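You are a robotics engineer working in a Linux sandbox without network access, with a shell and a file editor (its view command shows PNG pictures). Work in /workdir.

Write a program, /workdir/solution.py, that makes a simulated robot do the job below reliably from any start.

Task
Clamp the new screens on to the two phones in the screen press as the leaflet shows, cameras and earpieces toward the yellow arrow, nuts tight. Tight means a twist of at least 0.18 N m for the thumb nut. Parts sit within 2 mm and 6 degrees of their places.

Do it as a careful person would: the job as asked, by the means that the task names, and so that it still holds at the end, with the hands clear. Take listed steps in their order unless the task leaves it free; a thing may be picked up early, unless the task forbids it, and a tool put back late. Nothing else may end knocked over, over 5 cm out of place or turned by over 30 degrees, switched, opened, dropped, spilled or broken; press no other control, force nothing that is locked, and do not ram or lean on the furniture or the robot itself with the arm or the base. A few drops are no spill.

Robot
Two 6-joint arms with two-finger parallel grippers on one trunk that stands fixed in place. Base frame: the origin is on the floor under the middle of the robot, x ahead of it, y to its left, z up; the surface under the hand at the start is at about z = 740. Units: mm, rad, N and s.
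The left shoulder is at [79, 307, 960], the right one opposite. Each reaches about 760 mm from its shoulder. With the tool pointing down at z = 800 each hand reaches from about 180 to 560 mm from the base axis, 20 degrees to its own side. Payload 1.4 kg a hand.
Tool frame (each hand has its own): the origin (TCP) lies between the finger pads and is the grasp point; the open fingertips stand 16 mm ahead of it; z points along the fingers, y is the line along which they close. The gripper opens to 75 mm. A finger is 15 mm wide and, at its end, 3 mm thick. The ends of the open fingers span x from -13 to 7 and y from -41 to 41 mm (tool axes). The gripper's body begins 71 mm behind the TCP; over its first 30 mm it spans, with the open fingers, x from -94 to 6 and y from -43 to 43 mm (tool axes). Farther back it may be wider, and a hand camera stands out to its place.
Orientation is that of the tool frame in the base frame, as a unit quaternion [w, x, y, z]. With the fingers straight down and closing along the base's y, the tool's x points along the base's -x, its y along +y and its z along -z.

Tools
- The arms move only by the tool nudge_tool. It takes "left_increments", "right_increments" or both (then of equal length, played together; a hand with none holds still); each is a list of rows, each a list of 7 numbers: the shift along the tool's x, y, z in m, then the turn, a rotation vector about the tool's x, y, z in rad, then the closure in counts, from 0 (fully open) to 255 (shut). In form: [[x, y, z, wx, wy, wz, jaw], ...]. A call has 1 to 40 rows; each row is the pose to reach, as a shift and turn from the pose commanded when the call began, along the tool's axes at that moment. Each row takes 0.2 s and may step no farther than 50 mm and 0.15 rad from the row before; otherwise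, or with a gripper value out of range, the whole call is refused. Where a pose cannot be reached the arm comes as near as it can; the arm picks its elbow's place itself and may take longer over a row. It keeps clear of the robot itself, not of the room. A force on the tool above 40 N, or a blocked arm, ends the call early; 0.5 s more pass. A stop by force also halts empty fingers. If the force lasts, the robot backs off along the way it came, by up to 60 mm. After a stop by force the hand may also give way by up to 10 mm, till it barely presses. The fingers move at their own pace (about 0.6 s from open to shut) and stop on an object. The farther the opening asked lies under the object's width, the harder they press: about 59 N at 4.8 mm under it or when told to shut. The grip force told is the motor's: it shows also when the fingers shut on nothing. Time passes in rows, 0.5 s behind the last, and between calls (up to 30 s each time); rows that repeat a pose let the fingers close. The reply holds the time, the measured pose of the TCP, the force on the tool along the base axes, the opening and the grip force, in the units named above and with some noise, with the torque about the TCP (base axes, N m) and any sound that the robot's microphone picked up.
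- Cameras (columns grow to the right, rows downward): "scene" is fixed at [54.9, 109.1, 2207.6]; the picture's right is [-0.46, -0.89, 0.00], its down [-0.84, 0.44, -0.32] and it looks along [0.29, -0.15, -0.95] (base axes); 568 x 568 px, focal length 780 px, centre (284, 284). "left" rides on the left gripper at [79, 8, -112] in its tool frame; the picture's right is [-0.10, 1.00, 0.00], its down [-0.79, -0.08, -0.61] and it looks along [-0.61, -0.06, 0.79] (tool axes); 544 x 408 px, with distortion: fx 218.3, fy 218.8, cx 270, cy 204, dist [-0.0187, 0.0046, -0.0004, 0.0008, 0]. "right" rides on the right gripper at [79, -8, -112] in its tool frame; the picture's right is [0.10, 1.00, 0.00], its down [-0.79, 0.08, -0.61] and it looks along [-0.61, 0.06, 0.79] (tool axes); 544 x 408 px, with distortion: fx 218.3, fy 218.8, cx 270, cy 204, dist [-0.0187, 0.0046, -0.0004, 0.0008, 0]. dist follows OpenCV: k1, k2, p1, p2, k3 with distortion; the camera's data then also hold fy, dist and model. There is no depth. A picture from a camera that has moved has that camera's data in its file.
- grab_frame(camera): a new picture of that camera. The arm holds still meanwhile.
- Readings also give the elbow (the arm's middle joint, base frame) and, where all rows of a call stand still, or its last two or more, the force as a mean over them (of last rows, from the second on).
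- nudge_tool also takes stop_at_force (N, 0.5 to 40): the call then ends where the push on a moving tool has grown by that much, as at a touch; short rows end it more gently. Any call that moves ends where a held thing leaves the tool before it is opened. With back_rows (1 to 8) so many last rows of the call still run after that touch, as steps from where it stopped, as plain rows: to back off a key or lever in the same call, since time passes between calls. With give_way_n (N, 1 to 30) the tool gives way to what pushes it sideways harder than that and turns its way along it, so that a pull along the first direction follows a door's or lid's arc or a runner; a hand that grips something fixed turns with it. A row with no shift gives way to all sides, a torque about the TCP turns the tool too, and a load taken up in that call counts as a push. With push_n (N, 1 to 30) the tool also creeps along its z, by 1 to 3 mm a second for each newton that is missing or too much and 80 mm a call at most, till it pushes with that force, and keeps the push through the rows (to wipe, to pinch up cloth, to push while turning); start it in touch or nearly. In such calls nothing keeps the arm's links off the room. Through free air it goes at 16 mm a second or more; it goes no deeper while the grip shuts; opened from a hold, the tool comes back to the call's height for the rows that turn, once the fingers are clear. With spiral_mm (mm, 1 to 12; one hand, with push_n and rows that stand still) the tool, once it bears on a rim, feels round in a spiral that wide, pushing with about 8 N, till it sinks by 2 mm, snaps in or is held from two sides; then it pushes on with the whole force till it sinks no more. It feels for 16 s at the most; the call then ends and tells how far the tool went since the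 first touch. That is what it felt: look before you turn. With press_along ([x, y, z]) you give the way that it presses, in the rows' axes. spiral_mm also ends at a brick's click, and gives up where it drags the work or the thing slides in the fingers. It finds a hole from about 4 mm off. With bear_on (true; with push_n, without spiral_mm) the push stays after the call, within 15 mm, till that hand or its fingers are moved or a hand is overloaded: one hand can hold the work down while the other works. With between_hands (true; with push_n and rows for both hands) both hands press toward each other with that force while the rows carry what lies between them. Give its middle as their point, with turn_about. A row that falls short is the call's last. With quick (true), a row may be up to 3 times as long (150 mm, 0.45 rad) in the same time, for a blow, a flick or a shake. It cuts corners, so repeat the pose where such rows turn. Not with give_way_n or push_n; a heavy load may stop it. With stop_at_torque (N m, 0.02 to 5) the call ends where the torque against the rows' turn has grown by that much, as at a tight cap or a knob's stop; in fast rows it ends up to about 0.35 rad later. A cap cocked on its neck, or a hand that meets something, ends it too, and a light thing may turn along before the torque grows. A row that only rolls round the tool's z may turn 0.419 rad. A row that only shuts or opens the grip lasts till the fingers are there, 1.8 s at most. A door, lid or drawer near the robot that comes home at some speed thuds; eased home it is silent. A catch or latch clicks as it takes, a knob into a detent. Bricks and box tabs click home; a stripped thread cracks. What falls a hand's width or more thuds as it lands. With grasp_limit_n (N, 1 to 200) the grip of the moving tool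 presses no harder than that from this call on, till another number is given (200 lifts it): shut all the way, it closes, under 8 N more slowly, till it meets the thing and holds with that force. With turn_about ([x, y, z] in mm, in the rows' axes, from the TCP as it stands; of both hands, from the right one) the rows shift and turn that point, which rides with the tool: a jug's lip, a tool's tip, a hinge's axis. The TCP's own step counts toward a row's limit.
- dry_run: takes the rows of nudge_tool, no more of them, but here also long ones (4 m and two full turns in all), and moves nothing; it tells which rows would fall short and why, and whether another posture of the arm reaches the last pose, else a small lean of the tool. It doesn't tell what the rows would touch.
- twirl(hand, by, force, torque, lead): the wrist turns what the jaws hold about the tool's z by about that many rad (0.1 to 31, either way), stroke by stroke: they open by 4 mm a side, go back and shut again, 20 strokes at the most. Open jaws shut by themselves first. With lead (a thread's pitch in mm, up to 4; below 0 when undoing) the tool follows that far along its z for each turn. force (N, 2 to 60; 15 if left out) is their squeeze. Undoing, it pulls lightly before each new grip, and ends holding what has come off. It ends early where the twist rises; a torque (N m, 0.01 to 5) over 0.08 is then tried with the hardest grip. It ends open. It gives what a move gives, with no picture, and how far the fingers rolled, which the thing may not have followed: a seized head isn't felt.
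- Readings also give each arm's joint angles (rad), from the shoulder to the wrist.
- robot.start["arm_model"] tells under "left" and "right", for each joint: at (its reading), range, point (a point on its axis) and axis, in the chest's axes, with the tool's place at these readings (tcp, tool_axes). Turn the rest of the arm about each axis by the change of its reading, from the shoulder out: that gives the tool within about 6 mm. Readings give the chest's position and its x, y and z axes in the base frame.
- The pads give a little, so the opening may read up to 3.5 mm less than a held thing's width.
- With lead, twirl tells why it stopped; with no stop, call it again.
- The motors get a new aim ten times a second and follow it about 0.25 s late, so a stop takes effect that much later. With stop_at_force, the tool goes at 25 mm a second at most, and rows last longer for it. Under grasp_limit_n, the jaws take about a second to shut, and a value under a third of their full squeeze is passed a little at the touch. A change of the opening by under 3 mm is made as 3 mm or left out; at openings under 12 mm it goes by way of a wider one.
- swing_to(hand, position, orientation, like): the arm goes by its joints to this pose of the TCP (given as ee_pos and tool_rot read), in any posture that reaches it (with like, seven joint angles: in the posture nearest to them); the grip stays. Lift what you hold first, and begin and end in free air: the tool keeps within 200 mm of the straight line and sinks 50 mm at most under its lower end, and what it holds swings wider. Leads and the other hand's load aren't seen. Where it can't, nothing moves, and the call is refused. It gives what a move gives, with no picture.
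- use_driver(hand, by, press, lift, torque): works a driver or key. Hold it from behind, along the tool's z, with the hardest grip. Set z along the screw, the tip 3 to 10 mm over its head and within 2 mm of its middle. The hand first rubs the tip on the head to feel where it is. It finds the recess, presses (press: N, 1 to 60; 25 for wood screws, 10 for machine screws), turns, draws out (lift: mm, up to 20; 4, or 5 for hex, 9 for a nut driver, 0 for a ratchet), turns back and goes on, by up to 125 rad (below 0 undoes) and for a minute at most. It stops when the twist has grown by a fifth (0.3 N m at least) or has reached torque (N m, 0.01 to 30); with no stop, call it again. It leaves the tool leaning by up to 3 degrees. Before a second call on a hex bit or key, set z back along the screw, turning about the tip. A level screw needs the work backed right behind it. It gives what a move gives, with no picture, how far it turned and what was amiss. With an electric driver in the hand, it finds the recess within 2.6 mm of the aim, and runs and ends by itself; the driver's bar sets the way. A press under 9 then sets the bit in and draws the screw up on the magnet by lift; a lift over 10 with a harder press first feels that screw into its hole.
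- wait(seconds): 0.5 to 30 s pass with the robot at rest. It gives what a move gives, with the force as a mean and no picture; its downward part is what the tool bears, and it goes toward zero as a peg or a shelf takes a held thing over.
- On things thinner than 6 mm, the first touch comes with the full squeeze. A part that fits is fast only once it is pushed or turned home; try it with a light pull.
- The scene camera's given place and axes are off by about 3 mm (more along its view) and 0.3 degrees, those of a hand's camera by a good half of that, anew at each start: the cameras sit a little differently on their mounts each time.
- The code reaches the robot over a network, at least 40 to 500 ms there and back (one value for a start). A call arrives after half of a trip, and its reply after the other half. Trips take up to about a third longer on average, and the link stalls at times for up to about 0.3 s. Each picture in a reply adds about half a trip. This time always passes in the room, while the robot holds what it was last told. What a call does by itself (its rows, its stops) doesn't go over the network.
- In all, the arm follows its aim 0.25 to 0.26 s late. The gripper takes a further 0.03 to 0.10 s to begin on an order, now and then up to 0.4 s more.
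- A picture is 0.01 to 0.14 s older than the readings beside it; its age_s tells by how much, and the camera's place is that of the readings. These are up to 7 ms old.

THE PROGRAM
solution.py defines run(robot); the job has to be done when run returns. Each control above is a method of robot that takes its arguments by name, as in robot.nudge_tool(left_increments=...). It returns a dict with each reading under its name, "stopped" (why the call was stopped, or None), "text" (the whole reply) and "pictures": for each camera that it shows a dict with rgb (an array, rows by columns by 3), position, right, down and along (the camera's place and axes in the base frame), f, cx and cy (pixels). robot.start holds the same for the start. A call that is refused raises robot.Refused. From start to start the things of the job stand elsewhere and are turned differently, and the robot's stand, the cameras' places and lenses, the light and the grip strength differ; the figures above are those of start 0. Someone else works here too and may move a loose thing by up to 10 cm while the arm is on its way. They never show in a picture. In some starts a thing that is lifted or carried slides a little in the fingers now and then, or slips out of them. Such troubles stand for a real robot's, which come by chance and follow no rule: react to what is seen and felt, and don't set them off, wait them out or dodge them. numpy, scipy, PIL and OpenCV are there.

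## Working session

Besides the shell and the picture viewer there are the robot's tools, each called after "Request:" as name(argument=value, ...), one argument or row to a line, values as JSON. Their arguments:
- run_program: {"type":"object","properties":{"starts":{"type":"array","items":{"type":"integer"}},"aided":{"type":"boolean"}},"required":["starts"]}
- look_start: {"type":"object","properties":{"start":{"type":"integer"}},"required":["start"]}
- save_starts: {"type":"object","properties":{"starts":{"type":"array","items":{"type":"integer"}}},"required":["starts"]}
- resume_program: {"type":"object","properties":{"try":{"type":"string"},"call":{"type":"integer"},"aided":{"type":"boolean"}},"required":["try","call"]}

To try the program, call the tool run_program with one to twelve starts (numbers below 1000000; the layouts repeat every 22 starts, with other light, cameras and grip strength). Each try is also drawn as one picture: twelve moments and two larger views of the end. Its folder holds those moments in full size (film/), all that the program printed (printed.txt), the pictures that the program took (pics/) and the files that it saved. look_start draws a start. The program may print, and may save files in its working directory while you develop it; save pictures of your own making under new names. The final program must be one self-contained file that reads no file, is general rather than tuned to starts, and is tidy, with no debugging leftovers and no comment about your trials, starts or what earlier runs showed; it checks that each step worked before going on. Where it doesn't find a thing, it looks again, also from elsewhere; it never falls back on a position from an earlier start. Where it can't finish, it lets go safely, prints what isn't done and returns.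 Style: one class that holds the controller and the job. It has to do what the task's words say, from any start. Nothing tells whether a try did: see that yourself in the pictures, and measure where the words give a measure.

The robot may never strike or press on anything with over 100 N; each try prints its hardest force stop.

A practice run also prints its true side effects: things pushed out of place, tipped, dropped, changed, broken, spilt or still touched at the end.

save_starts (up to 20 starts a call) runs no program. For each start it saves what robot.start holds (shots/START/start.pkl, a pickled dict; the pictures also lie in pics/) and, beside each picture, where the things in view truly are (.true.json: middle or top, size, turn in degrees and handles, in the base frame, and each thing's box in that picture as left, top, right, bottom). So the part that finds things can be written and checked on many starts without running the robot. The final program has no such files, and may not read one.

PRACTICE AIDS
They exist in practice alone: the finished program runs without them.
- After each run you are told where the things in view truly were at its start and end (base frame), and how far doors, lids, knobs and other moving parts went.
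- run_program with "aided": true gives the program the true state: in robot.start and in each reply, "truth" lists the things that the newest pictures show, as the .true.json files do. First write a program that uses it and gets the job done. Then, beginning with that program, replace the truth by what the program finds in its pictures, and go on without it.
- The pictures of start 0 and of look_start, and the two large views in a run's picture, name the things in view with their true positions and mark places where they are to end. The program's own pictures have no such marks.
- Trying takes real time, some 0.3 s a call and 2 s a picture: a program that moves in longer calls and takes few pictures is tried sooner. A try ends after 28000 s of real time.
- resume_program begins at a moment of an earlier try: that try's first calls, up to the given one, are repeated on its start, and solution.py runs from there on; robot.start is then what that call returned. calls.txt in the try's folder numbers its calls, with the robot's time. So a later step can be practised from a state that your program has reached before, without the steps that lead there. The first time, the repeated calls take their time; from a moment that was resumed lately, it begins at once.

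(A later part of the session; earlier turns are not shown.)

```bash
cd /workdir && cat src/d_move.py && cat src/f_nut.py
```

```text
    # Moving. A step that goes wrong raises RuntimeError, and the part is tried again.

    @staticmethod
    def posture(arm, pose):
        """The true joint angles for a pose of the tool."""
        return inverse(ORIGIN, inv(arm.foot.local) @ pose)

    def aim(self, arm, pose):
        """The joint readings at which the tool truly has this pose."""
        joints = true = self.posture(arm, pose @ inv(arm.tool.local))
        for _ in range(2):
            joints = true - self.error_terms(arm, joints) @ arm.errors
        return joints

    def leeway(self, arm, pose):
        """How far the joints stay from their limits at this pose; below zero it is out of reach."""
        true = self.posture(arm, pose)
        if true[2] - STRAIGHT < 0.3:
            return -1.0
        joints = true - self.error_terms(arm, true) @ arm.errors
        return min(true[2] - STRAIGHT - 0.3, (joints - self.JOINT_LOW).min(), (self.JOINT_HIGH - joints).min())

    def within_reach(self, arm, pose):
        """The pose with the fingers tipped outward just as far as the arm needs."""
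        swing = self.posture(arm, pose)[0]
        outward = frame(turn=np.array([np.sin(swing), -np.cos(swing), 0]) * DEG)
        tipped = pose
        for _ in range(30):
            if self.leeway(arm, tipped) >= 0:
                return tipped
            tipped = frame(pose[:3, 3]) @ outward @ frame(-pose[:3, 3]) @ tipped
        return pose

    def anchor(self, arm):
        """Makes the commanded pose known, since all other moves are relative to it."""
        pose = forward(arm.shoulder, np.clip(arm.joints + arm.sag, self.JOINT_LOW, self.JOINT_HIGH))[0]
        x, y, z, w = Rotation.from_matrix(pose[:3, :3]).as_quat()
        self.reply = self.robot.swing_to(hand=arm.name, position=pose[:3, 3].tolist(), orientation=[w, x, y, z])
        arm.command, arm.anchored = pose, True
        self.note_joints(arm, inverse(arm.shoulder, self.read_pose(arm)))

    def send(self, arm, poses, **options):
        """Commands the tool through these poses, one a row."""
        for first in range(0, len(poses), 40):
            batch = poses[first:first + 40]
            steps = [pack(inv(arm.command) @ pose) / (1000, 1000, 1000, 1, 1, 1) for pose in batch]
            rows = [[*step.tolist(), arm.jaw] for step in steps]
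            self.reply = self.robot.nudge_tool(**{f"{arm.name}_increments": rows}, **options)
            self.note_joints(arm, inverse(arm.shoulder, self.read_pose(arm)))
            arm.command = batch[-1]
            if self.reply["stopped"] or "out of reach" in self.reply["text"]:
                for each in self.arms:
                    each.command, each.anchored = forward(each.shoulder, each.joints + each.sag)[0], False
                if "stop_at_torque" in options and "torque" in (self.reply["stopped"] or ""):
                    return
                self.berth += 2 * ("robot's body" in self.reply["text"])
                raise RuntimeError(self.reply["stopped"] or f"the {arm.name} arm fell short")

    def lever(self, arm, joints):
        """How each joint moves the tool's origin and turns the tool, along the base axes."""
        pose, motions = forward(arm.shoulder, joints)
        return adjoint(frame(-pose[:3, 3])) @ motions

    def drive(self, arm, path, pushes=(0, 0, 0), **options):
        """Runs through joint readings, leading each joint by its friction and by what it takes
        for the tool to exert the pushes (one force, or one a row)."""
        commands = [inverse(arm.shoulder, arm.command)]
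        way = np.clip((commands[0] - arm.joints - arm.sag) / self.FRICTION, -1, 1)
        goals = np.array(path) + arm.sag + np.array(pushes) @ self.lever(arm, path[-1])[:3] / self.STIFFNESS
        for goal, step in zip(goals, np.diff([arm.joints, *path], axis=0)):
            way = np.clip(way + step / 0.002, -1, 1)
            commands.append(goal + way * self.FRICTION)
        poses = []
        for before, after in zip(commands, commands[1:]):
            step = pack(inv(forward(arm.shoulder, before)[0]) @ forward(arm.shoulder, after)[0])
            count = int(max(norm(step[:3]) / 47, norm(step[3:]) / 0.14)) + 1
            poses += [forward(arm.shoulder, joints)[0] for joints in np.linspace(before, after, count + 1)[1:]]
        self.send(arm, poses + poses[-1:], **options)
        if arm.held is not None and not self.grips(arm, arm.held):
            raise RuntimeError(f"the {arm.held.name} slipped out")

    def glide(self, arm, pose, pitch=10.0, pushes=(0, 0, 0)):
        """Takes the tool along a straight line, by about pitch mm a row."""
        start = self.pose(arm.tool)
        step = pack(inv(start) @ pose)
        shares = eased(max(norm(step[:3]) / pitch, norm(step[3:]) / 0.06) + 1)
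        self.drive(arm, [self.aim(arm, blend(start, pose, share)) for share in shares], pushes)

    def land(self, arm, pose, straight=0.0):
        """Comes down on a pose slowly, and always from the same side, so that friction and play act alike.
        The last stretch, and straight mm more, is vertical."""
        height = self.pose(arm.tool)[2, 3] - pose[2, 3] - straight
        heights = [*np.arange(height - 6, 14, -8), 11, *np.linspace(11, -straight, 9 + int(straight / 1.4))]
        if straight and height < 2:
            heights.insert(0, 3)
        path = [self.aim(arm, raised(pose, straight + height)) + self.SIDESTEP * np.clip(height / 7 - 0.55, 0, 1)
                for height in heights]
        self.drive(arm, path)
        arm.sag = np.clip(arm.sag + 0.35 * np.clip(path[-1] - arm.joints, -0.015, 0.015), -0.02, 0.02)

    @staticmethod
    def finger_points(opening):
        finger = FINGER_POINTS + (0, opening / 2, 0)
        return np.r_[finger, finger * (1, -1, 1)]

    def headroom(self, arm, pose):
        """How far the hand may sink from this pose on a way across. A load is carried low, so that it can't fall far."""
        points = apply(pose, np.vstack([self.finger_points(self.opening(arm)), BODY_POINTS]))
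        if arm.held is None:
            return apply(inv(self.pose(self.table)), points)[:, 2].min() - self.CRUISE
        half = arm.held.size * (0.5, 0.5, 0)
        points = np.r_[points, apply(pose @ arm.held.local, np.r_[lattice(-half, half, 12), arm.held.corners])]
        room = apply(inv(self.pose(self.table)), points)[:, 2].min() - RISER
        for other in self.things:
            local = apply(inv(self.pose(other)), points)
            for piece in other.pieces if other.found and other is not arm.held else ():
                near = box_distance(local[:, :2], piece.outline.min(0), piece.outline.max(0)) < 12
                room = min(room, np.min(local[near, 2] - piece.top, initial=room))
        return room - 12

    def lifted(self, arm, pose):
        """A pose over this one at which the hand and its load clear everything on the table."""
        for _ in range(2):
            pose = self.within_reach(arm, raised(pose, max(-self.headroom(arm, pose), 0)))
        return pose

    def climb(self, arm, pose):
        """Poses that lead straight up from this one to that height."""
        height = self.lifted(arm, pose)[2, 3] - pose[2, 3]
        return [self.within_reach(arm, raised(pose, height * share)) for share in [0, *eased(height / 11 + 0.5)]]

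    def follow(self, arm, poses):
        self.drive(arm, np.clip([self.aim(arm, pose) for pose in poses], self.JOINT_LOW - 0.03, self.JOINT_HIGH + 0.03))

    def rise(self, arm):
        self.follow(arm, self.climb(arm, self.pose(arm.tool)))

    def travel(self, arm, pose):
        """Goes up, across and down to a pose."""
        if not arm.anchored:
            self.rise(arm)
            self.anchor(arm)
        up, down = self.climb(arm, self.pose(arm.tool)), self.climb(arm, pose)[::-1]
        first, last = self.posture(arm, up[-1]), self.posture(arm, down[0])
        shares = eased(np.abs(last - first).max() / (0.07 if arm.held is None else 0.035) + 1)
        across = [up[-1]] + [self.lifted(arm, arm.foot.local @ forward(ORIGIN, first + share * (last - first))[0])
                             for share in shares]
        places = np.array([pose[:3, 3] for pose in across])
        ramp = (places[:, 2] - np.maximum(norm(places[:, None, :2] - places[:, :2], axis=2) - 8, 0)).max(1)
        across = [self.within_reach(arm, raised(pose, height - pose[2, 3])) for pose, height in zip(across, ramp)]
        self.follow(arm, up[1:] + across + down)

    def park(self, arm):
        if not arm.parked:
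            y = max(420 * arm.side, self.wall + 100)
            self.travel(arm, hand_pose((250, y, 960), (y - arm.shoulder[1]) / 240))
            arm.parked = True

    def use(self, arm):
        """Gets the other arm out of this one's way."""
        for other in self.arms:
            if other is not arm:
                self.park(other)
        arm.parked = False

    def set_jaws(self, arm, opening, **options):
        arm.jaw = int(round(255 * (1 - min(opening, 75) / 75)))
        self.send(arm, [arm.command] * 2, **options)

    def grips(self, arm, thing):
        return (4 if thing.tumbled else thing.size[1] - 5) < self.opening(arm) < thing.size[1] + 2

    def look(self, arm, *things):
        view = self.take_view(arm)
        self.track(view, things)
        return view

    def servo(self, arm, node, goal, tolerance, observe, straight=0.0):
        """Lands and looks, again and again, till a frame on the hand is at goal()."""
        sag = arm.sag
        for number in range(18):
            self.land(arm, goal() @ self.relate(arm.tool, node)[0], straight)
            observe()
            error = pack(inv(goal()) @ self.pose(node))
            self.trace_servo(node, error, tolerance)
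            if np.abs(error / tolerance).max() < 1 + max(number - 5, 0) / 12:
                return
        arm.sag = sag
        raise RuntimeError(f"the {arm.name} hand did not settle")

    def trace_servo(self, *a):
        pass

    # Running the nuts down.

    def nut_grip(self, nut, yaw, lean):
        """The tool's pose around a nut on its post."""
        return self.pose(self.press) @ frame(nut.local[:3, 3] + (0, 0, 1)) @ self.grip_pose(nut, yaw, lean)

    def plan_strokes(self, nut):
        """The arm and lean that turn a nut farthest in one stroke, and the yaws at which that begins and ends."""
        best = SimpleNamespace(merit=-np.inf)
        for arm, lean in itertools.product(self.arms, np.arange(0, 46, 5) * DEG):
            away = self.pose(nut)[:3, 3] - arm.shoulder
            yaws = np.arctan2(away[1], away[0]) - heading(self.pose(self.press)) + np.arange(105, -106, -5) * DEG
            costs = [self.stance_cost(arm, nut, self.pose(nut), inv(self.pose(nut)) @ self.nut_grip(nut, yaw, lean), 10)
                     for yaw in yaws]
            for usable, run in itertools.groupby(zip(costs, yaws), lambda pair: pair[0] < 7):
                run = [yaw for _, yaw in run]
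                merit = run[0] - run[-1] - 2.5 * lean
                if usable and len(run) > 8 and merit > best.merit:
                    best = SimpleNamespace(merit=merit, arm=arm, lean=lean, first=run[0], last=run[-1])
        if best.merit == -np.inf:
            raise RuntimeError("neither arm can turn the nut")
        return best

    def swivel(self, nut, plan, yaw, pitch=0.13, **options):
        """Turns the hand about a nut's post to this yaw, and gives the angle by which it went clockwise."""
        def present():
            across = self.relate(plan.arm.tool, self.press)[0][:2, 1]
            middle = (plan.first + plan.last) / 2
            return middle + np.angle(complex(across[1], -across[0]) * np.exp(-1j * middle))

        before = present()
        yaws = np.linspace(before, yaw, int(abs(yaw - before) / pitch) + 2)[1:]
        self.drive(plan.arm, [self.aim(plan.arm, self.nut_grip(nut, each, plan.lean)) for each in yaws], **options)
        return before - present()

    def nip_up(self, nut, plan, yaw):
        """Goes on from this yaw in small steps, and tells whether the nut comes to hold the full twist at rest."""
        twists = [0.0]
        for yaw in np.arange(yaw - 0.06, plan.last, -0.06):
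            self.swivel(nut, plan, yaw, 0.04)
            twists.append(self.reply[f"{plan.arm.name}_moment"][2])
            self.debug("twist", twists[-1], self.opening(plan.arm), self.reply[f"{plan.arm.name}_grasp_force"])
            if twists[-1] > self.NUT_TORQUE and sum(twists[-2:]) > 1.7 * self.NUT_TORQUE:
                return True
        return False

    def run_down(self, nut, gap=None):
        """Turns a nut stroke by stroke till it is this far over its bar or, with no gap given, till it is tight."""
        def start():
            return self.nut_grip(nut, plan.first, plan.lean)

        def observe():
            if not self.sees_press(self.look(arm, self.press, nut)):
                raise RuntimeError("the press is not where it was")

        plan = self.plan_strokes(nut)
        arm, tolerance = plan.arm, spread(3, 4, 2.5, 3, 3, 6)
        self.use(arm)
        arm.jaw = 85
        self.travel(arm, raised(start(), 25))
        for _ in range(int(75 / (plan.first - plan.last))):
            observe()
            self.debug("nut", nut.local[:3, 3] - (0, 0, BAR_TOP), "off", pack(inv(start()) @ self.pose(arm.tool))[:3])
            if np.abs(pack(inv(start()) @ self.pose(arm.tool)) / tolerance).max() > 1:
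                self.servo(arm, arm.tool, start, tolerance, observe)
            to_go = (nut.local[2, 3] - BAR_TOP - (-9 if gap is None else gap)) * 2 * np.pi / PITCH
            if to_go < 1:
                return
            self.set_jaws(arm, 0, grasp_limit_n=self.NUT_SQUEEZE)
            if not self.grips(arm, nut):
                raise RuntimeError("the fingers missed the nut")
            turned = self.swivel(nut, plan, max(plan.last, plan.first - to_go), stop_at_torque=0.2)
            nut.local[2, 3] = max(nut.local[2, 3] - turned * PITCH / (2 * np.pi), BAR_TOP)
            self.loosen(nut, spread(0.02, 0.02, 0.12, 0.1, 0.1, 0))
            self.debug("stroke", round(turned, 2), self.reply[f"{arm.name}_moment"][2], self.reply["stopped"])
            nut.tight = self.reply["stopped"] and nut.local[2, 3] < BAR_TOP + 1.5 and self.nip_up(nut, plan, plan.first - turned)
            self.set_jaws(arm, 50)
            if nut.tight:
                return
            self.swivel(nut, plan, plan.first)
        raise RuntimeError("the nut does not come tight")

    # The job.

    def sees_press(self, view):
        return any(number == self.press.number or self.nodes[number].parent is self.press for number in view.fits)

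    def is_seated(self, thing, seat):
        """Whether a part sits in its place; if so, the map is told that it rests there."""
        if not thing.found:
            return False
        yaw = heading(self.relate(thing, self.press)[0])
        seat = seat @ spin({"nut": yaw, "phone": 0, "screen": 0}.get(thing.kind, np.pi * round(yaw / np.pi)))
        miss = self.misfit(thing, seat)
        on_posts = thing.kind in ("mould", "bar", "nut")
        highest = miss[2] + np.abs(miss[[4, 3]]) @ thing.size[:2] / 2
        if abs(miss[5]) > 5 * DEG or (np.r_[norm(miss[:2]), abs(miss[2]), highest] > np.r_[2, 1.3, 2.5] + on_posts).any():
            return False
        self.attach(thing, self.press)
        play = 0.3 if on_posts else 99
        self.settle(thing, seat, spread(play, play, 0.2, 0.15, 0.15, play))
        return True

    def free_hands(self):
        """After a mishap: lays back what a hand still holds, and brings the open hands up."""
        for arm in self.arms:
            thing = arm.held
            if thing is not None and self.grips(arm, thing):
                self.set_down(arm, thing.home)
            elif thing is not None:
                self.lose(thing)
                arm.held = None
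            elif arm.jaw == 255:
                self.set_jaws(arm, self.opening(arm) + 14)
            if not arm.parked:
                self.rise(arm)

    def persist(self, step, tries):
        """Repeats a step till it tells that it has worked."""
        mishap = None
        for _ in range(tries):
            try:
                if mishap:
                    self.free_hands()
                mishap = None
                if step() is not False:
                    return
            except (RuntimeError, self.robot.Refused) as error:
                mishap = error
                print(f"Trying again: {error}.")
                self.debug("TROUBLE", error)
        raise RuntimeError(mishap or "a part does not stay in its place")

    @staticmethod
    def lift_over(thing, seat):
        return POST_TOP + 8 - seat[2, 3] if thing.kind in ("mould", "bar", "nut") else 20

    def advance(self, thing, seat):
        """Takes a part to its seat, or else to a better place on the way; tells whether it sits there."""
        if not thing.found and not self.survey([thing], near=apply(self.pose(self.table), thing.last[:3, 3])):
            raise LookupError(f"the {thing.name} is nowhere to be seen")
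        if self.is_seated(thing, seat):
            return True
        start, goal, lift = self.pose(thing), self.pose(self.press) @ seat, self.lift_over(thing, seat)
        if thing.tumbled:
            plan, relay = None, self.plan_tipping(thing)
        else:
            plan = self.plan(thing, start, goal, lift)
            unsure = thing is self.black_screen and self.relate(thing, self.table)[0][2, 3] > PLATE_TOP
            cost = plan.cost if plan and not unsure else np.inf
            relay = cost > 50 and self.plan(thing, start, start, rough=True) and self.plan_relay(thing, goal, lift, cost - 12)
        if relay:
            self.pick(thing, relay[0])
            self.set_down(relay[0].arm, relay[1])
        elif plan:
            self.pick(thing, plan)
            self.insert(plan.arm, thing, seat @ plan.turn)
        else:
            self.drag(thing, self.plan_drag(thing))
        return self.is_seated(thing, seat)

    def install(self, things, seats):
        """Seats a set of parts, the easiest first; parts that are alike go wherever they go best."""
        costs = np.zeros((len(things), len(seats)))
        for (i, thing), (j, seat) in itertools.product(enumerate(things), enumerate(seats)):
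            plan = self.plan(thing, self.pose(thing), self.pose(self.press) @ seat, self.lift_over(thing, seat))
            way = norm(self.misfit(thing, seat)[:2])
            costs[i, j] = np.inf if thing.name != things[j].name else (plan.cost if plan else 150) + way / 20
        for i, j in sorted(zip(*linear_sum_assignment(costs)), key=lambda pair: costs[pair]):
            self.persist(partial(self.advance, things[i], seats[j]), 12)
            things[i].done = True

    def assemble(self):
        self.persist(partial(self.survey, self.things), 2)
        height = PLATE_TOP
        for pair in (self.moulds, self.phones, self.screens, self.pads, self.bars):
            self.install(pair, [frame((0, y, height)) for y in (BAY_Y, -BAY_Y)])
            height += pair[0].size[2]
        self.install(self.nuts, [frame((x, y, THREAD_TOP)) for x in (POST_X, -POST_X) for y in (BAY_Y, -BAY_Y)])
        self.clamp()

    def clamp(self):
        """A bar would tip under a single nut, so one waits just over it while the other is tightened."""
        for side in (1, -1):
            near, far = sorted((nut for nut in self.nuts if nut.local[1, 3] * side > 0), key=lambda nut: nut.local[0, 3])
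            for nut, gap in ((near, 0.6), (far, None), (near, None)):
                self.persist(partial(self.run_down, nut, gap), 4)

    def run(self):
        try:
            self.assemble()
            print("Both screens are clamped on, and all four nuts are tight.")
        except (RuntimeError, LookupError) as error:
            print(f"Giving up: {error}.")
            print("Not in place:", ", ".join(thing.name for thing in self.things[1:] if not thing.done) or "nothing")
            print("Nuts that are not tight:", sum(not nut.tight for nut in self.nuts))
        for step in (self.free_hands, *[partial(self.park, arm) for arm in self.arms]):
            try:
                step()
            except (RuntimeError, self.robot.Refused) as error:
                print(f"While clearing the hands: {error}.")
```

```bash
cd /workdir && cat src/e_job.py
```

```text
    # Finding the parts.

    def seek(self, view, things):
        """Seeks the things in a view. The table, and so the room up to the wall on the right, reaches a little past each."""
        for thing in things:
            if not thing.found and (view.fits or thing is self.press):
                self.search(view, thing)
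                if thing.found and thing is self.black_screen:
                    expected = 0 if thing.last is None else heading(thing.last)
                    if self.earpiece_ahead(view, thing) + 0.25 * np.cos(heading(thing.local) - expected) < 0:
                        self.turn_round(thing)
            if thing.found:
                margin = 280 if thing is self.press else 30
                self.wall = min(self.wall, apply(self.pose(thing), thing.pieces[0].points)[:, 1].min() - margin)

    def survey(self, things, near=None):
        """Looks over the table, from more and more places, till these things are on the map."""
        right, left = self.arms
        stations = [(arm, x, y, z, 0, lean * DEG)
                    for arm, y, z in ((right, -260, 1000), (left, 130, 1000), (right, -430, 970), (right, -100, 970),
                                      (left, 300, 970), (left, 40, 950))
                    for x, lean in ((390, 5), (260, 0), (510, 22))]
        stations += [(arm, 250, y, 890, 0, -0.2) for arm, y in ((right, -480), (right, -120), (left, 120))]
        if near is not None:
            stations.sort(key=lambda station: norm(station[1:3] - near[:2] + (250 * station[5], 0)))
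            arm = min(self.arms, key=lambda arm: norm(arm.shoulder - near) + 60 * arm.parked)
            stations[:0] = [(arm, max(near[0] + 25, 260), near[1], z, yaw, 0) for z, yaw in ((890, 0), (870, 0.7), (870, -0.7))]
        for arm, x, y, z, yaw, lean in stations:
            if all(thing.found for thing in things) and (near is not None or all(a.surveyed for a in self.arms)):
                break
            pose = self.within_reach(arm, hand_pose((x, max(y, self.wall + 100), z), yaw, lean))
            if self.leeway(arm, pose) < 0:
                continue
            self.use(arm)
            arm.jaw = 0
            self.travel(arm, pose)
            view = self.take_view(arm)
            self.fit_fingers(view)
            self.track(view)
            self.seek(view, things)
            arm.surveyed = True
        return all(thing.found for thing in things)

    def turn_round(self, thing):
        """Swaps the ends of a thing's frame."""
        change = np.eye(len(self.cov))
        change[thing.states, thing.states] = adjoint(spin(np.pi))
        thing.local, self.cov = thing.local @ spin(np.pi), change @ self.cov @ change.T

    def earpiece_ahead(self, view, screen):
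        """How much more clearly the earpiece slot shows at a screen's front end than at its back."""
        pose = self.relate(screen, view.arm.camera)[0]
        marks = []
        for end in (1, -1):
            slot, beside = (project(view.picture, apply(pose, lattice((51, y, 2.7), (54, y + 8, 2.7), 0.5) * (end, end, 1)))
                            for y in (-6, -21))
            if not sample(view.free, np.r_[slot, beside], cv2.INTER_NEAREST).all():
                return 0.0
            marks.append(np.log((sample(view.light, slot).mean() + 0.003) / (sample(view.light, beside).mean() + 0.003)))
        self.debug("earpiece", marks)
        return (marks[0] - marks[1]) * (1 if screen.name == "black screen" else -1)

    # Planning a grip.

    def jaw_gap(self, thing):
        return min(thing.size[1] + 14, 75)

    def grip_pose(self, thing, yaw, lean, back=0.0):
        """The tool in a part's frame, with the fingers' lowest corner at the height that suits the part."""
        centre = np.clip(lean / (40 * DEG), -1, 1) * 4
        on_riser = thing.parent is self.table and abs(thing.local[2, 3] - RISER) < 1.5
        height = max(self.TIP_HEIGHT[thing.kind], -1 if on_riser else 0.3) + (7 - abs(centre)) * np.sin(abs(lean))
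        return spin(yaw) @ hand_pose((-back, 0, height), 0, lean) @ frame((-centre, 0, -16))

    def clearance(self, tool, thing, opening):
        """The room that the open hand has at this pose, apart from the thing that it handles.
        A nut is so small that the camera's line of sight to it needs room as well."""
        fingers, body = apply(raised(tool, 6), self.finger_points(opening)), apply(tool, BODY_POINTS)
        if thing.kind == "nut":
            sights = [np.linspace(apply(tool, (0, 0, 14)) + (0, 0, 9), apply(raised(tool, up), CAMERA), 30) for up in (0, 45)]
            fingers = np.vstack([fingers, *sights])
        points, margins = np.r_[fingers, body], np.r_[np.zeros(len(fingers)), np.full(len(body), 6)]
        room = body[:, 2].min() - self.pose(self.table)[2, 3] - 3
        for other in self.things:
            if other.found and other is not thing:
                local = apply(inv(self.pose(other)), points)
                near = (np.abs(local[:, :2]) < other.size[:2] / 2 + 27).all(1) & (local[:, 2] < POST_TOP + 12)
                for piece in other.pieces if near.any() else ():
                    low, high = (*piece.outline.min(0), piece.bottom), (*piece.outline.max(0), piece.top)
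                    room = min(room, (box_distance(local[near], low, high) - margins[near]).min())
        return room

    def platform_room(self, arm, tool, opening, *more_points):
        """The room that the hand has as it comes down past the platform, both truly and by the readings."""
        def room(pose):
            return box_distance(np.maximum(apply(pose, points), (-np.inf, -np.inf, PLATFORM[0, 2])), *PLATFORM).min() - self.berth

        points = np.vstack([self.finger_points(opening), BODY_POINTS, *more_points])
        true = room(tool)
        return true if true > 25 else min(true, room(forward(arm.shoulder, self.aim(arm, tool))[0]))

    def overhang(self, tool, pose, thing):
        """How far the hand stands out behind a far part, where the leaflet may be leaning."""
        edge = max(apply(pose, thing.pieces[0].points)[:, 0].max() + 12, self.pose(self.press)[0, 3] + 140)
        body = apply(tool, BODY_POINTS)
        return (body[:, 0] - edge - 0.5 * (body[:, 2] - self.pose(self.table)[2, 3])).max()

    def stance_cost(self, arm, thing, pose, grip, lift):
        """What speaks against gripping the part like this at this pose, and lifting it; infinite if it can't be."""
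        tool = pose @ grip
        leeway = self.leeway(arm, tool)
        leeway = leeway if leeway < 0 else min(leeway, self.leeway(arm, raised(tool, lift)))
        if leeway < 0.02 or self.overhang(tool, pose, thing) > 0:
            return np.inf
        gap = self.jaw_gap(thing)
        room = min(self.clearance(tool, thing, gap), self.platform_room(arm, tool, gap, SIGHT_LINE))
        stretch = max(0.85 + STRAIGHT - self.posture(arm, tool)[2], 0)
        tried = sum(norm(pack(inv(stance) @ tool)[3:]) < 8 * DEG for stance in thing.stances)
        outside = max(self.wall - apply(tool, BODY_POINTS)[:, 1].min(), 0)
        cost = 80 * max(0.12 - leeway, 0) + 3 * max(5 - room, 0) + 35 * stretch + 4 * tried**2 + outside
        return cost if room > 1 else np.inf

    def plan(self, thing, start, goal, lift=15.0, rough=False):
        """The best arm and grip that take a part from start to goal in one go, or None.
        For a nut that need only get there roughly, the hand may lean farther."""
        is_round, keyed = thing.kind == "nut", thing.kind in ("phone", "screen")
        yaws = np.arange(0, 360, 180 if not is_round else 4 if rough else 12) * DEG
        leans = [*range(-25, self.MOST_LEAN[thing.kind] + 1, 5), *(range(38, 57) if rough and is_round else ())]
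        options = itertools.product(leans, (0,) if is_round else (0, 10, -10, 20, -20))
        best = SimpleNamespace(cost=np.inf)
        options = [(abs(lean - 4) + 2 * max(lean - 42, 0) + abs(back), lean * DEG, back) for lean, back in options]
        for base, lean, back in sorted(options):
            grips = [self.grip_pose(thing, yaw, lean, back) for yaw in yaws]
            for arm in self.arms if base < best.cost else ():
                costs = np.array([self.stance_cost(arm, thing, start, grip, 15) for grip in grips], float)[:, None]
                if np.isfinite(costs).any():
                    costs = base + costs + [self.stance_cost(arm, thing, goal, grip, lift) for grip in grips]
                    costs[~np.eye(len(yaws), dtype=bool) & keyed] = np.inf
                    i, j = np.unravel_index(costs.argmin(), costs.shape)
                    if costs[i, j] < best.cost:
                        best = SimpleNamespace(cost=costs[i, j], arm=arm, grip=grips[i], lean=lean,
                                               turn=spin(yaws[j] - yaws[i]))
        return best if best.cost < np.inf else None

    def fits_at(self, thing, pose):
        """Whether a thing at this pose would lie clear of the others."""
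        half = thing.size * (0.5, 0.5, 0)
        points = apply(pose, lattice(-half, half, 8))
        return all(box_distance(apply(inv(self.pose(other)), points)[:, :2], -other.size[:2] / 2, other.size[:2] / 2).min() > 8
                   for other in self.things if other.found and other is not thing)

    def plan_relay(self, thing, goal, lift, limit):
        """The plan that takes a part to a vacated place from which its goal costs less than limit, and that place."""
        start, table = self.pose(thing), self.pose(self.table)
        for yaws in ((0,),) if thing.kind == "nut" else ((0, 180), (25, -25, 155, 205), (60, -60, 120, -120), (90, -90)):
            best = (np.inf, None, None)
            for spot, yaw in itertools.product(self.spots, yaws):
                pose = table @ spot @ spin(yaw * DEG)
                on_riser = spot[2, 3] > RISER / 2
                if (on_riser and (not thing.rest or yaw % 180)) or not self.fits_at(thing, pose):
                    continue
                second = self.plan(thing, pose, goal, lift)
                first = second and second.cost < limit and self.plan(thing, start, pose, rough=True)
                if first:
                    cost = first.cost + 2 * second.cost + 60 * (thing.kind == "screen" and not on_riser)
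                    best = min(best, (cost, first, spot @ spin(yaw * DEG) @ first.turn), key=lambda entry: entry[0])
            if best[1]:
                return best[1:]
        return None

    def plan_tipping(self, thing):
        """The plan for gripping a part that has fallen over, and a pose at a vacated place from which it drops
        the right way up. One on its back gets on to its side first."""
        start, table, is_round = self.pose(thing), self.pose(self.table), thing.kind == "nut"
        tilt, middle = np.arccos(start[2, 2]) / DEG, apply(start, thing.middle)
        along = np.arctan2(start[1, 2], start[0, 2]) if is_round else heading(start)
        yaws = along + np.arange(0, 360, 30 if is_round and tilt > 135 else 180) * DEG
        turns = [*(min(tilt, 90) - np.array([0, 9, 17])), 0] if is_round else [0 if tilt < 60 else 45 if tilt < 135 else 72]
        grips = []
        for arm, yaw, lean in itertools.product(self.arms, yaws, range(-45, 46, 9)):
            tool = hand_pose(middle, yaw, lean * DEG) @ frame((0, 0, -10))
            fingers = apply(tool, self.finger_points(25))
            tool = raised(tool, max(apply(start, thing.corners)[:, 2].min() + 1 - fingers[:, 2].min(), 0))
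            grip = inv(start) @ tool
            cost = self.stance_cost(arm, thing, start, grip, 15) + abs(lean - 4) / 3
            grips.append(SimpleNamespace(cost=cost, arm=arm, grip=grip, lean=lean * DEG, axis=spin(yaw)[:3, int(is_round)]))
        best = (np.inf, None, None)
        for turn, plan, way in itertools.product(turns, sorted(grips, key=lambda plan: plan.cost), (1, -1)):
            tipped = frame(turn=plan.axis * way * turn * DEG) @ frame(-middle) @ start
            lowest = apply(tipped, np.r_[thing.corners, apply(plan.grip, self.finger_points(25))])[:, 2].min()
            base = plan.cost + 2 * (turns[0] - turn)
            for spot, yaw in itertools.product(self.spots, np.arange(0, 360, 30) * DEG):
                if base < best[0] and tipped[2, 2] > start[2, 2] - 0.01 and spot[2, 3] < RISER / 2:
                    place = frame(spot[:3, 3] - (0, 0, lowest), (0, 0, yaw)) @ tipped
                    away = 1 + place[0, 2]
                    cost = base + 10 * away * is_round + self.stance_cost(plan.arm, thing, table @ place, plan.grip, 30)
                    cost += abs(norm(place[:2, 3] - plan.arm.shoulder[:2]) - 400) / 10
                    if cost < best[0] and self.fits_at(thing, table @ place):
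                        best = (cost, plan, place)
        if best[1] is None:
            raise LookupError(f"the {thing.name} has fallen over where neither hand can get at it")
        return best[1:]

    def plan_drag(self, thing):
        """The arm, tool pose and shift that draw a thing to where it can be gripped."""
        start = self.pose(thing)
        for angle, length in itertools.product(np.array([0, 30, -30, 180, 90, -90]) * DEG, (50, 70, 30)):
            shift = frame((length * np.cos(angle), length * np.sin(angle), 0))
            short = blend(start, shift @ start, 0.8)
            if not self.fits_at(thing, shift @ start) or not self.plan(thing, short, short, rough=True):
                continue
            best = SimpleNamespace(merit=-np.inf)
            for along, lean, yaw, arm in itertools.product((0, 0.2, -0.2), range(-25, 31, 5), (90, -90), self.arms):
                top = apply(start, thing.size * (along, 0, 1))
                tool = hand_pose(top, heading(start) + yaw * DEG, lean * DEG) @ frame((-7 * np.sign(lean), 0, -16))
                way = [raised(tool, 30), *[blend(tool, shift @ tool, share) for share in np.linspace(0, 1, 7)]]
                if min(self.leeway(arm, pose) for pose in way) > 0.05:
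                    room = min(self.platform_room(arm, tool, 75), *[self.clearance(pose, thing, 75) - 2 for pose in way])
                    merit = min(room, 8) - 20 * abs(along) - abs(lean) / 10
                    if room > 1 and merit > best.merit:
                        best = SimpleNamespace(merit=merit, arm=arm, grip=inv(start) @ tool, shift=shift)
            if best.merit > -np.inf:
                return best
        raise LookupError(f"neither hand can get at the {thing.name}")

    # Handling a part.

    def lose(self, thing):
        thing.found, thing.known, thing.last = False, False, self.relate(thing, self.table)[0]

    def sight(self, arm, thing):
        """Looks at a thing that is about to be gripped, and takes it off the map if it has gone."""
        view = self.look(arm, *[self.press] * (thing.parent is self.press), thing)
        if thing.number not in view.fits:
            self.lose(thing)
            raise RuntimeError(f"the {thing.name} is not where it was")
        return view

    def pick(self, thing, plan):
        def goal():
            return self.pose(thing) @ plan.grip

        arm = plan.arm
        self.use(arm)
        narrow = int(255 * (1 - self.jaw_gap(thing) / 75))
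        arm.jaw = 0 if self.platform_room(arm, goal(), 75) > 3 else narrow
        thing.stances.append(goal())
        self.travel(arm, raised(goal(), 45))
        view = self.sight(arm, thing)
        if thing.kind == "screen" and self.earpiece_ahead(view, thing) < -0.25:
            self.turn_round(thing)
            raise RuntimeError("the earpiece is at the other end")
        arm.jaw = narrow
        tolerance = spread(2 if thing.kind == "nut" else 4, 1.5, 0.8, 0.8, 2.5, 2)
        self.servo(arm, arm.tool, goal, tolerance * (1.5 if thing.tumbled else 1), lambda: self.sight(arm, thing))
        self.set_jaws(arm, 0, grasp_limit_n=self.SQUEEZE[thing.kind])
        if not self.grips(arm, thing):
            raise RuntimeError(f"the fingers missed the {thing.name}")
        self.hold(arm, thing)
        self.look(arm, thing)

    def hold(self, arm, thing):
        """Hangs a thing on the tool in the map; the fingers have centred it between them."""
        thing.home = self.relate(thing, self.table)[0]
        if abs(thing.home[2, 3] - thing.rest) < 1 and thing.home[2, 2] > np.cos(DEG):
            self.spots.append(thing.home)
        self.attach(thing, arm.tool)
        arm.held = thing
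        if thing.kind != "nut" and not thing.tumbled:
            across = thing.local[1, :2]
            thing.local = thing.local @ spin(-np.arctan(across[0] / across[1]))
        thing.local[1, 3] -= apply(thing.local, thing.middle)[1]
        self.loosen(thing, spread(0.7, 0.7, 0.2, 0.4, 0.3, 0.5))

    def let_go(self, arm, parent, place):
        """Opens the fingers just over a pose on the table or the press, and draws the hand away."""
        thing, arm.held = arm.held, None
        self.attach(thing, parent)
        self.settle(thing, place, spread(99, 99, 1.2, 0.7, 0.7, 999))
        self.set_jaws(arm, self.opening(arm) + 15)
        tool = self.pose(arm.tool)
        if thing.tumbled:
            self.lose(thing)
        self.glide(arm, self.within_reach(arm, tool @ frame((0, 0, -45)) if thing.tumbled else raised(tool, 45)))

    def set_down(self, arm, place):
        """Lays the held thing at a pose on the table. A nut that has tipped in the fingers is left to right itself."""
        def goal():
            tip = pack(inv(gripped) @ thing.local)[3:] * (thing.kind == "nut" or thing.tumbled)
            return self.pose(self.table) @ raised(place, 1 + 8 * norm(tip)) @ frame(turn=tip)

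        thing, gripped = arm.held, arm.held.local
        self.travel(arm, raised(goal(), 14) @ inv(thing.local))
        self.look(arm, thing)
        try:
            self.servo(arm, thing, goal, spread(3, 3, 2, 3, 3, 3), lambda: self.look(arm, thing))
        except RuntimeError:
            if self.pose(thing)[2, 3] > goal()[2, 3] + 20 or not self.grips(arm, thing):
                raise
        self.let_go(arm, self.table, place)

    def settle(self, thing, place, sigmas):
        """Tells the map that a thing has come to rest at this pose on its parent; a nut may be turned any way."""
        information = np.diag(sigmas**-2)
        if thing.kind == "nut":
            place = place @ spin(heading(inv(place) @ thing.local))
        self.loosen(thing, spread(0.7, 0.7, 2.5, 2, 2, 0.7))
        self.fuse(thing, thing.parent, information, information @ pack(inv(thing.local) @ place))

    def drag(self, thing, plan):
        """Presses the fingertips on a thing and draws it over the table."""
        def goal():
            return raised(self.pose(thing) @ plan.grip, 2)

        arm = plan.arm
        self.use(arm)
        arm.jaw = 0
        self.travel(arm, raised(plan.shift @ goal(), 40))
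        self.sight(arm, thing)
        self.glide(arm, raised(goal(), 15))
        self.servo(arm, arm.tool, goal, spread(3, 5, 2, 1, 4, 4), lambda: self.look(arm, thing))
        shares = np.r_[np.zeros(5), eased(norm(plan.shift[:3, 3]) / 4)]
        path = [self.aim(arm, raised(blend(goal(), plan.shift @ goal(), share), -2)) for share in shares]
        down = np.outer(np.minimum(np.arange(len(path)) * 1.3, 5), (0, 0, -1))
        self.drive(arm, path, down + np.outer(shares, plan.shift[:3, 3] / norm(plan.shift[:3, 3])))
        self.drive(arm, [arm.joints])
        self.glide(arm, self.within_reach(arm, raised(self.pose(arm.tool), 45)))
        self.lose(thing)
        thing.last = plan.shift @ thing.last

    def misfit(self, thing, seat):
        """How far a part is shifted and turned from a pose in the press."""
        return pack(inv(seat) @ self.relate(thing, self.press)[0])

    def watch(self, arm):
        """Looks at the press and at the part in the hand."""
        view = self.look(arm, self.press, arm.held)
        if arm.held.number not in view.fits and (arm.held is not self.black_screen or not self.sees_press(view)):
            raise RuntimeError(f"the {arm.held.name} has shifted in the fingers")
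        return view

    def centre(self, arm, place, tolerance, straight=0.0):
        """Brings the held part to a pose in the press, which may lie straight mm deep in a pocket."""
        def observe():
            self.watch(arm)
            if straight and self.misfit(arm.held, place)[2] > 0.6 * straight:
                raise RuntimeError(f"the {arm.held.name} has caught on the mould")

        self.servo(arm, arm.held, lambda: self.pose(self.press) @ place, tolerance, observe, straight)

    def carrying(self, arm, place):
        """The tool's pose at which the held part has a pose in the press."""
        return self.pose(self.press) @ place @ inv(arm.held.local)

    def engage(self, arm, mouth, tolerance):
        """Lines the held part up over its posts and lowers it a little; if it sits on their tips, tries round about."""
        thing = arm.held
        for x, y in ((0, 0), (0, 0), (1.5, 0), (-1.5, 0), (0, 1.3), (0, -1.3), (2.8, 0), (-2.8, 0)):
            place = frame((x, y, 0)) @ mouth
            self.centre(arm, raised(place, 4), tolerance)
            self.glide(arm, self.carrying(arm, raised(place, -4)), 1.3)
            self.watch(arm)
            self.debug("sunk", thing, mouth)
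            miss = self.misfit(thing, place)
            if miss[2] + abs(miss[4]) * thing.size[0] / 2 < -0.8 and np.abs(miss[:2]).max() < 2.2:
                return
        raise RuntimeError(f"the {thing.name} does not go in")

    def lower(self, arm, seat):
        """Slides the held part down the posts, and works it to and fro where it catches."""
        thing, stuck = arm.held, False
        for number in range(14):
            before = self.misfit(thing, seat)[2]
            depth = min(before + stuck, 5 if stuck else 13 if before > 34 else 40)
            heights = np.linspace(before + 1.5 * stuck, before - depth, 19 if stuck else 13)
            path = [self.aim(arm, self.carrying(arm, raised(seat, height))) for height in heights]
            sway = np.sin(np.arange(len(path)) * np.pi / 3) * (4.5 if stuck else 1.2 * (depth < 14))
            way = apply(spin((1 + number // 2 * 0.5) * np.pi / 2), self.pose(self.press)[:3, 0])
            self.drive(arm, path, np.outer(sway, way) - (0, 0, 1))
            self.watch(arm)
            self.debug("lowered", thing, seat)
            after = self.misfit(thing, seat)[2]
            if after < 1.5:
                return
            stuck = before - after < max(depth - 3, 1.5)
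        raise RuntimeError(f"the {thing.name} is stuck")

    def slide_on(self, arm, seat):
        """Puts the held mould or bar over its posts."""
        mouth = raised(seat, POST_TOP - seat[2, 3])
        self.travel(arm, self.carrying(arm, raised(mouth, 14)))
        self.watch(arm)
        self.engage(arm, mouth, spread(0.8, 0.7, 3, 1.5, 1, 0.35))
        self.lower(arm, seat)
        self.drive(arm, [arm.joints])

    def set_on(self, arm, seat):
        """Puts the held nut over its post, and lowers it on to the thread."""
        mouth = raised(seat, POST_TOP - seat[2, 3])
        self.travel(arm, self.carrying(arm, raised(mouth, 14)))
        self.watch(arm)
        self.engage(arm, mouth, spread(0.7, 0.7, 3, 2, 2, 30))
        self.glide(arm, self.carrying(arm, seat), 1.3, (0, 0, -1))
        self.watch(arm)
        self.debug("lowered", arm.held, seat)
        self.drive(arm, [arm.joints])

    def lay_in(self, arm, seat):
        """Brings the held part in between the posts, and centres it just over its seat in the mould."""
        thing = arm.held
        mouth = raised(seat, BRACKET_TOP - seat[2, 3])
        gate = frame((0, np.sign(seat[1, 3]) * 85, -8)) @ mouth
        if self.relate(thing, self.press)[0][1, 3] / gate[1, 3] > 0.9:
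            self.travel(arm, self.carrying(arm, gate))
        self.travel(arm, self.carrying(arm, raised(mouth, 12)))
        self.watch(arm)
        self.centre(arm, raised(mouth, 4), spread(1.3, 1.3, 3, 2, 1.5, 1))
        gap, straight = {"screen": (3.2, 0), "phone": (1.8, 11)}.get(thing.kind, (1.8, 0))
        self.centre(arm, raised(seat, gap), spread(0.6, 0.6, 1.8, 1.5, 1.2, 0.6), straight)
        self.debug("lowered", thing, seat)

    def insert(self, arm, thing, seat):
        """Takes the held part to its seat, lets it go and looks where it has come to lie."""
        method = {"mould": self.slide_on, "bar": self.slide_on, "nut": self.set_on}.get(thing.kind, self.lay_in)
        for tries_left in (2, 1, 0):
            try:
                method(arm, seat)
                break
            except RuntimeError as error:
                self.debug("HITCH", error)
                if not tries_left or not self.grips(arm, thing):
                    raise
        self.let_go(arm, self.press, seat)
        self.sight(arm, thing)
        self.debug("seated", thing, seat)
```

```bash
cd /workdir && cat mk.sh fk.sh brief.sh exp/dev.py exp/srch.py exp/ed.py; ls exp runs | head -150
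```

```text
#!/bin/bash
# mk.sh script [run call] : dev build, optionally with an embedded checkpoint
cd /workdir; cat src/[a-f]_*.py exp/dev.py exp/$1.py > solution.py
[ -n "$2" ] && python3 -c "
import base64,zlib
print('STATE = ($3,', base64.b64encode(zlib.compress(open('runs/$2/ck$3.pkl','rb').read())), ')')" >> solution.py
python3 -c "import solution"
#!/bin/bash
cd /workdir; L=${@:-$(seq 0 21)}; echo $L | tr ' ' '\n' | OMP_NUM_THREADS=1 xargs -P2 -I{} sh -c 'python3 -u exp/fake.py {} > /tmp/fk_{} 2>&1'; for i in $L; do cat /tmp/fk_$i; done | grep -v "^Both\|^Not in\|^Nuts that" | uniq | sed -E 's/ calls [0-9]+ rows [0-9]+//; s/ T[lr][0-9]+\/[0-9]{3}//g; :a; s/ [a-z]{2}:[rl]-?[0-9]+\/[1234]?[0-9]( |$)/\1/g; ta; s/>\([-0-9,]+\)/>/g' | cut -c1-250 | head -60
#!/bin/bash
for r in /workdir/runs/$1*; do echo $r; grep -E "^\[[0-9]+\] [A-Z]|Error" $r/dev.txt | python3 -c "
import sys,re
o=''
for l in sys.stdin:
    l=re.sub(r' F .*| cost.*','',l.strip()); w=l.split()
    if len(w)>1 and w[1]=='PICK': o+='\n'+l.replace('PICK ','')
    elif len(w)>1 and w[1] in('SUNK','LOWERED'): o+=' '+w[1][0]+re.findall(r'-?\d+\.\d*',l)[2]
    elif len(w)>1 and w[1]=='SEATED': o+=' ='+','.join(re.findall(r'-?\d+\.\d*',l))
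    else: o+=' | '+l[:150]
print(o[1:])"; done

import pickle, time, traceback
np.set_printoptions(precision=1, suppress=True, linewidth=200)
def nice(x): return np.r_[x[:3], x[3:] / DEG]
T0, LIMIT = time.time(), 4500
class Recorder:
    def __init__(s, robot): s._r = robot; s.log = []; s.start = robot.start; s.Refused = robot.Refused
    def __getattr__(s, n):
        def f(**k):
            if time.time() - T0 > LIMIT: raise TimeoutError('dev limit')
            try: r = getattr(s._r, n)(**k)
            except s.Refused as e:
                s.log.append((n, k, str(e))); raise
            c = {a: b for a, b in r.items() if a not in ('pictures',)}
            c['pictures'] = {a: {**b, 'rgb': cv2.imencode('.png', np.asarray(b['rgb']))[1]} for a, b in r.get('pictures', {}).items()}
            s.log.append((n, k, c)); return r
        return f
class Dev(ScreenPressJob):
    lines = []
    def say(s, *a): s.lines.append(f'[{len(s.robot.log)}] ' + ' '.join(str(x) for x in a))
    def debug(s, what, *a):
        if what == 'candidate': t, p, f = a; f and f.quality > .5 and s.say('  cand', t.name, p[:3, 3], p[:3, 2], f and f'{f.share:.2f} {f.quality:.2f} {f.strain:.0f}')
        elif len(a) == 2 and hasattr(a[0], 'kind'): s.say(what.upper(), a[0].name, nice(pack(inv(a[1]) @ s.relate(a[0], s.press)[0])), 'F', [np.array(s.reply[h + '_wrist_force']) for h in ('right', 'left')])
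        else: s.say(what, *a)
    def trace_servo(s, node, e, tol): s.say('   servo', getattr(node, 'name', 'tool'), nice(e), f'{np.abs(e / tol).max():.1f}')
    def track(s, view, first=()):
        super().track(view, first); s.view = view
        s.say('      see', ' '.join(f"{''.join(w[:3] for w in s.nodes[n].name.split())}:{f.quality:.2f}/{f.strain:.0f}{'M' * int(f.moved)}" for n, f in view.fits.items()), '' if view.arm.held is None else nice(pack(inv(view.arm.held.local))))
    def drive(s, arm, path, *a, **k):
        q = arm.joints
        try: super().drive(arm, path, *a, **k)
        finally: s.say('      drive', arm.name[0], len(path), 'want', np.round((path[-1] - q) * 1e3).astype(int), 'miss', np.round((arm.joints - path[-1]) * 1e3).astype(int), 'sag', np.round(arm.sag * 1e3).astype(int))
    def set_jaws(s, arm, o, **k):
        super().set_jaws(arm, o, **k); s.say('   jaws', o, s.opening(arm), s.reply[arm.name + '_grasp_force'])
    def pick(s, t, p):
        if hasattr(s.robot, '_r') and isinstance(s.robot, Recorder): checkpoint(s)
        s.say('PICK', t.name, p.arm.name, f'lean {p.lean / DEG:.0f} cost {p.cost:.0f}', p.grip[:3, 3], 'at', s.pose(t)[:3, 3]); super().pick(t, p)
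    def run_down(s, n, gap=None):
        if isinstance(s.robot, Recorder): checkpoint(s)
        s.say('TURN', n.local[:2, 3].round(), gap); super().run_down(n, gap)
    def drag(s, t, p): s.say('DRAG', t.name, s.pose(t)[:3, 3], p.shift[:2, 3]); super().drag(t, p)
    def set_down(s, a, p): s.say('DOWN', p[:3, 3].round()); super().set_down(a, p)
    def send(s, arm, *a, **k):
        try: super().send(arm, *a, **k)
        finally:
            for l in s.reply.get('text', '').splitlines():
                if 'sound' in l or 'hear' in l or 'microphone' in l: s.say('SOUND', l)
def upgrade(job):
    job.black_screen = job.screens[0]
    for n in job.nodes: vars(n).setdefault('kind', None)
    for t in job.things:
        c = t.name.split()[0]; t.pieces = globals()[t.kind + '_shape'](*[c] * (c != t.kind))
        vars(t).setdefault('tumbled', False); t.middle = t.pieces[0].corners.mean(0); t.corners = np.vstack([p.corners for p in t.pieces])
def restore(cls, rec):
    import base64, zlib
    job = cls.__new__(cls); vars(job).update(pickle.loads(zlib.decompress(base64.b64decode(STATE[1])))); upgrade(job); job.robot = rec; BASE[0] = STATE[0]; return job
STATE = None
def devrun(robot, script):
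    rec = Recorder(robot); job = restore(Dev, rec) if STATE else Dev(rec); t0 = time.time()
    try: script(job)
    except Exception: job.say(traceback.format_exc()); print(traceback.format_exc().splitlines()[-1])
    open('dev.txt', 'w').write('\n'.join(job.lines) + '\n')
    pickle.dump((robot.start, rec.log), open('log.pkl', 'wb')); print('calls', len(rec.log), 'real', round(time.time() - t0), 'cpu', round(time.process_time()))
def checkpoint(job):
    d = {k: v for k, v in vars(job).items() if k not in ('robot', 'view')}; d['reply'] = {k: v for k, v in job.reply.items() if k != 'pictures'}
    pickle.dump(d, open(f'ck{len(job.robot.log) + BASE[0]}.pkl', 'wb'))
BASE = [0]
"""srch.py RUN call...: rerun the search at these calls with the current code"""
from dv import *
import io,contextlib,time
run=sys.argv[1]; want=list(map(int,sys.argv[2:])); o=load(folder(run)+'/solution.py'); o.checkpoint=lambda j:None; rb=Play(run,max(want)); S=[]
class J(o.Dev):
    def search(s,view,t):
        if len(rb.log) in want: S.append((len(rb.log),pickle.dumps({k:v for k,v in vars(s).items() if k not in('robot','view')}),view.arm.name,t.number,rb.all[len(rb.log)-1][2]))
        super().search(view,t)
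try:
    with contextlib.redirect_stdout(io.StringIO()): o.script(o.restore(J,rb) if o.STATE else J(rb))
except End: pass
ims=[]
for k,st,an,n,pic in S:
    job=m.Dev.__new__(m.Dev); vars(job).update(pickle.loads(st)); m.upgrade(job); job.robot=m.SimpleNamespace(log=[],grab_frame=lambda **k:decode(pic)); job.note_joints=lambda *a:None
    view=job.take_view([a for a in job.arms if a.name==an][0]); t=job.nodes[n]; C=[]; job.debug=lambda w,t,p,f: f and C.append((round(f.quality,2),round(f.clarity,2),round(f.strain),int(np.arccos((p@m.unpack(f.step))[2,2])/D)))
    t0=time.time(); job.search(view,t); b={}
    for c in sorted(C): b[round(c[3]/45)]=tuple(map(float,c))
    print(k,t.name,t.found,t.local[:3,3],t.local[:3,2],len(C),f'{time.time()-t0:.0f}s',*sorted(b.values())[::-1])
    if t.found:
        im=overlay(m,job,view,3); x,y=(m.project(view.picture,job.relate(t,view.arm.camera)[0][:3,3])*3).astype(int); r=110 if t.kind=='nut' else 300
        ims.append(cv2.resize(np.pad(im,((r,r),(r,r),(0,0)))[y:y+2*r,x:x+2*r],(440,440) if r<200 else (600,600),interpolation=0))
        if t.tumbled:
            t0=time.time()
            try: p,pl=job.plan_tipping(t); print('    ',p.arm.name,round(p.lean/D),round(p.cost),pl[:3,3],pl[:3,2],(pl@p.grip)[:3,2],f'{time.time()-t0:.0f}s')
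            except LookupError as e: print('    ',e)
if ims: sheet(ims)
import re
def sub(path,old,new,n=1):
    p='/workdir/src/'+[f for f in __import__('os').listdir('/workdir/src') if f.startswith(path)][0]; s=open(p).read()
    assert s.count(old)>=1,('missing',old[:70]); assert n!=1 or s.count(old)==1,('many',old[:70]); open(p,'w').write(s.replace(old,new))
def method(path,name,new):
    p='/workdir/src/'+[f for f in __import__('os').listdir('/workdir/src') if f.startswith(path)][0]; s=open(p).read()
    m=re.search(r'^    def '+name+r'\(.*?(?=^    def |^    @|^    # |\Z)',s,re.S|re.M); assert m,name
    open(p,'w').write(s[:m.start()]+(new.strip('\n')+'\n\n' if new else '')+s[m.end():])
exp:
b1.py
b2.py
base.py
c1.py
c2.py
c3.py
c4.py
c5.py
c6.py
c7.py
cal.py
ck.py
dev.py
ds.py
dsn.py
dv.py
e1.py
e2.py
e3.py
ed.py
fake.py
k1.py
k2.py
k3.py
k4.py
ov.py
p1.py
p2.py
p3.py
q1.py
q2.py
q3.py
r1.py
r10.py
r11.py
r12.py
r2.py
r3.py
r4.py
r5.py
r6.py
r7.py
r8.py
r9.py
replay.py
s1.py
s2.py
srch.py
t1.py
t2.py
vis0.py
x1.py
x2.py
x3.py
x4.py
x5.py
x6.py
x7.py
z.py
z1.py
z2.py
z3.py
z4.py
z5.py

runs:
003_start4
004_start0
005_start12
006_start12
006_start4
007_start1
007_start10
007_start17
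007_start3
007_start6
007_start7
008_start11
009_start11
009_start2
010_start17
011_start0
011_start15
011_start17
011_start19
012_start17
013_start0
013_start17
013_start19
014_start19
015_start19
016_start19
017_start19
018_start17
019_start0
019_start17
020_start0
020_start17
021_start0
022_start0
023_start0
024_start0
025_start0
026_start23
026_start27
026_start28
026_start29
026_start30
026_start34
026_start36
026_start38
026_start42
026_start43
027_start23
027_start27
027_start28
027_start29
027_start30
027_start34
027_start36
027_start38
027_start42
027_start43
028_start27
029_start12
030_start16
031_start45
031_start46
031_start49
031_start52
031_start54
031_start56
031_start58
031_start61
031_start64
031_start65
```

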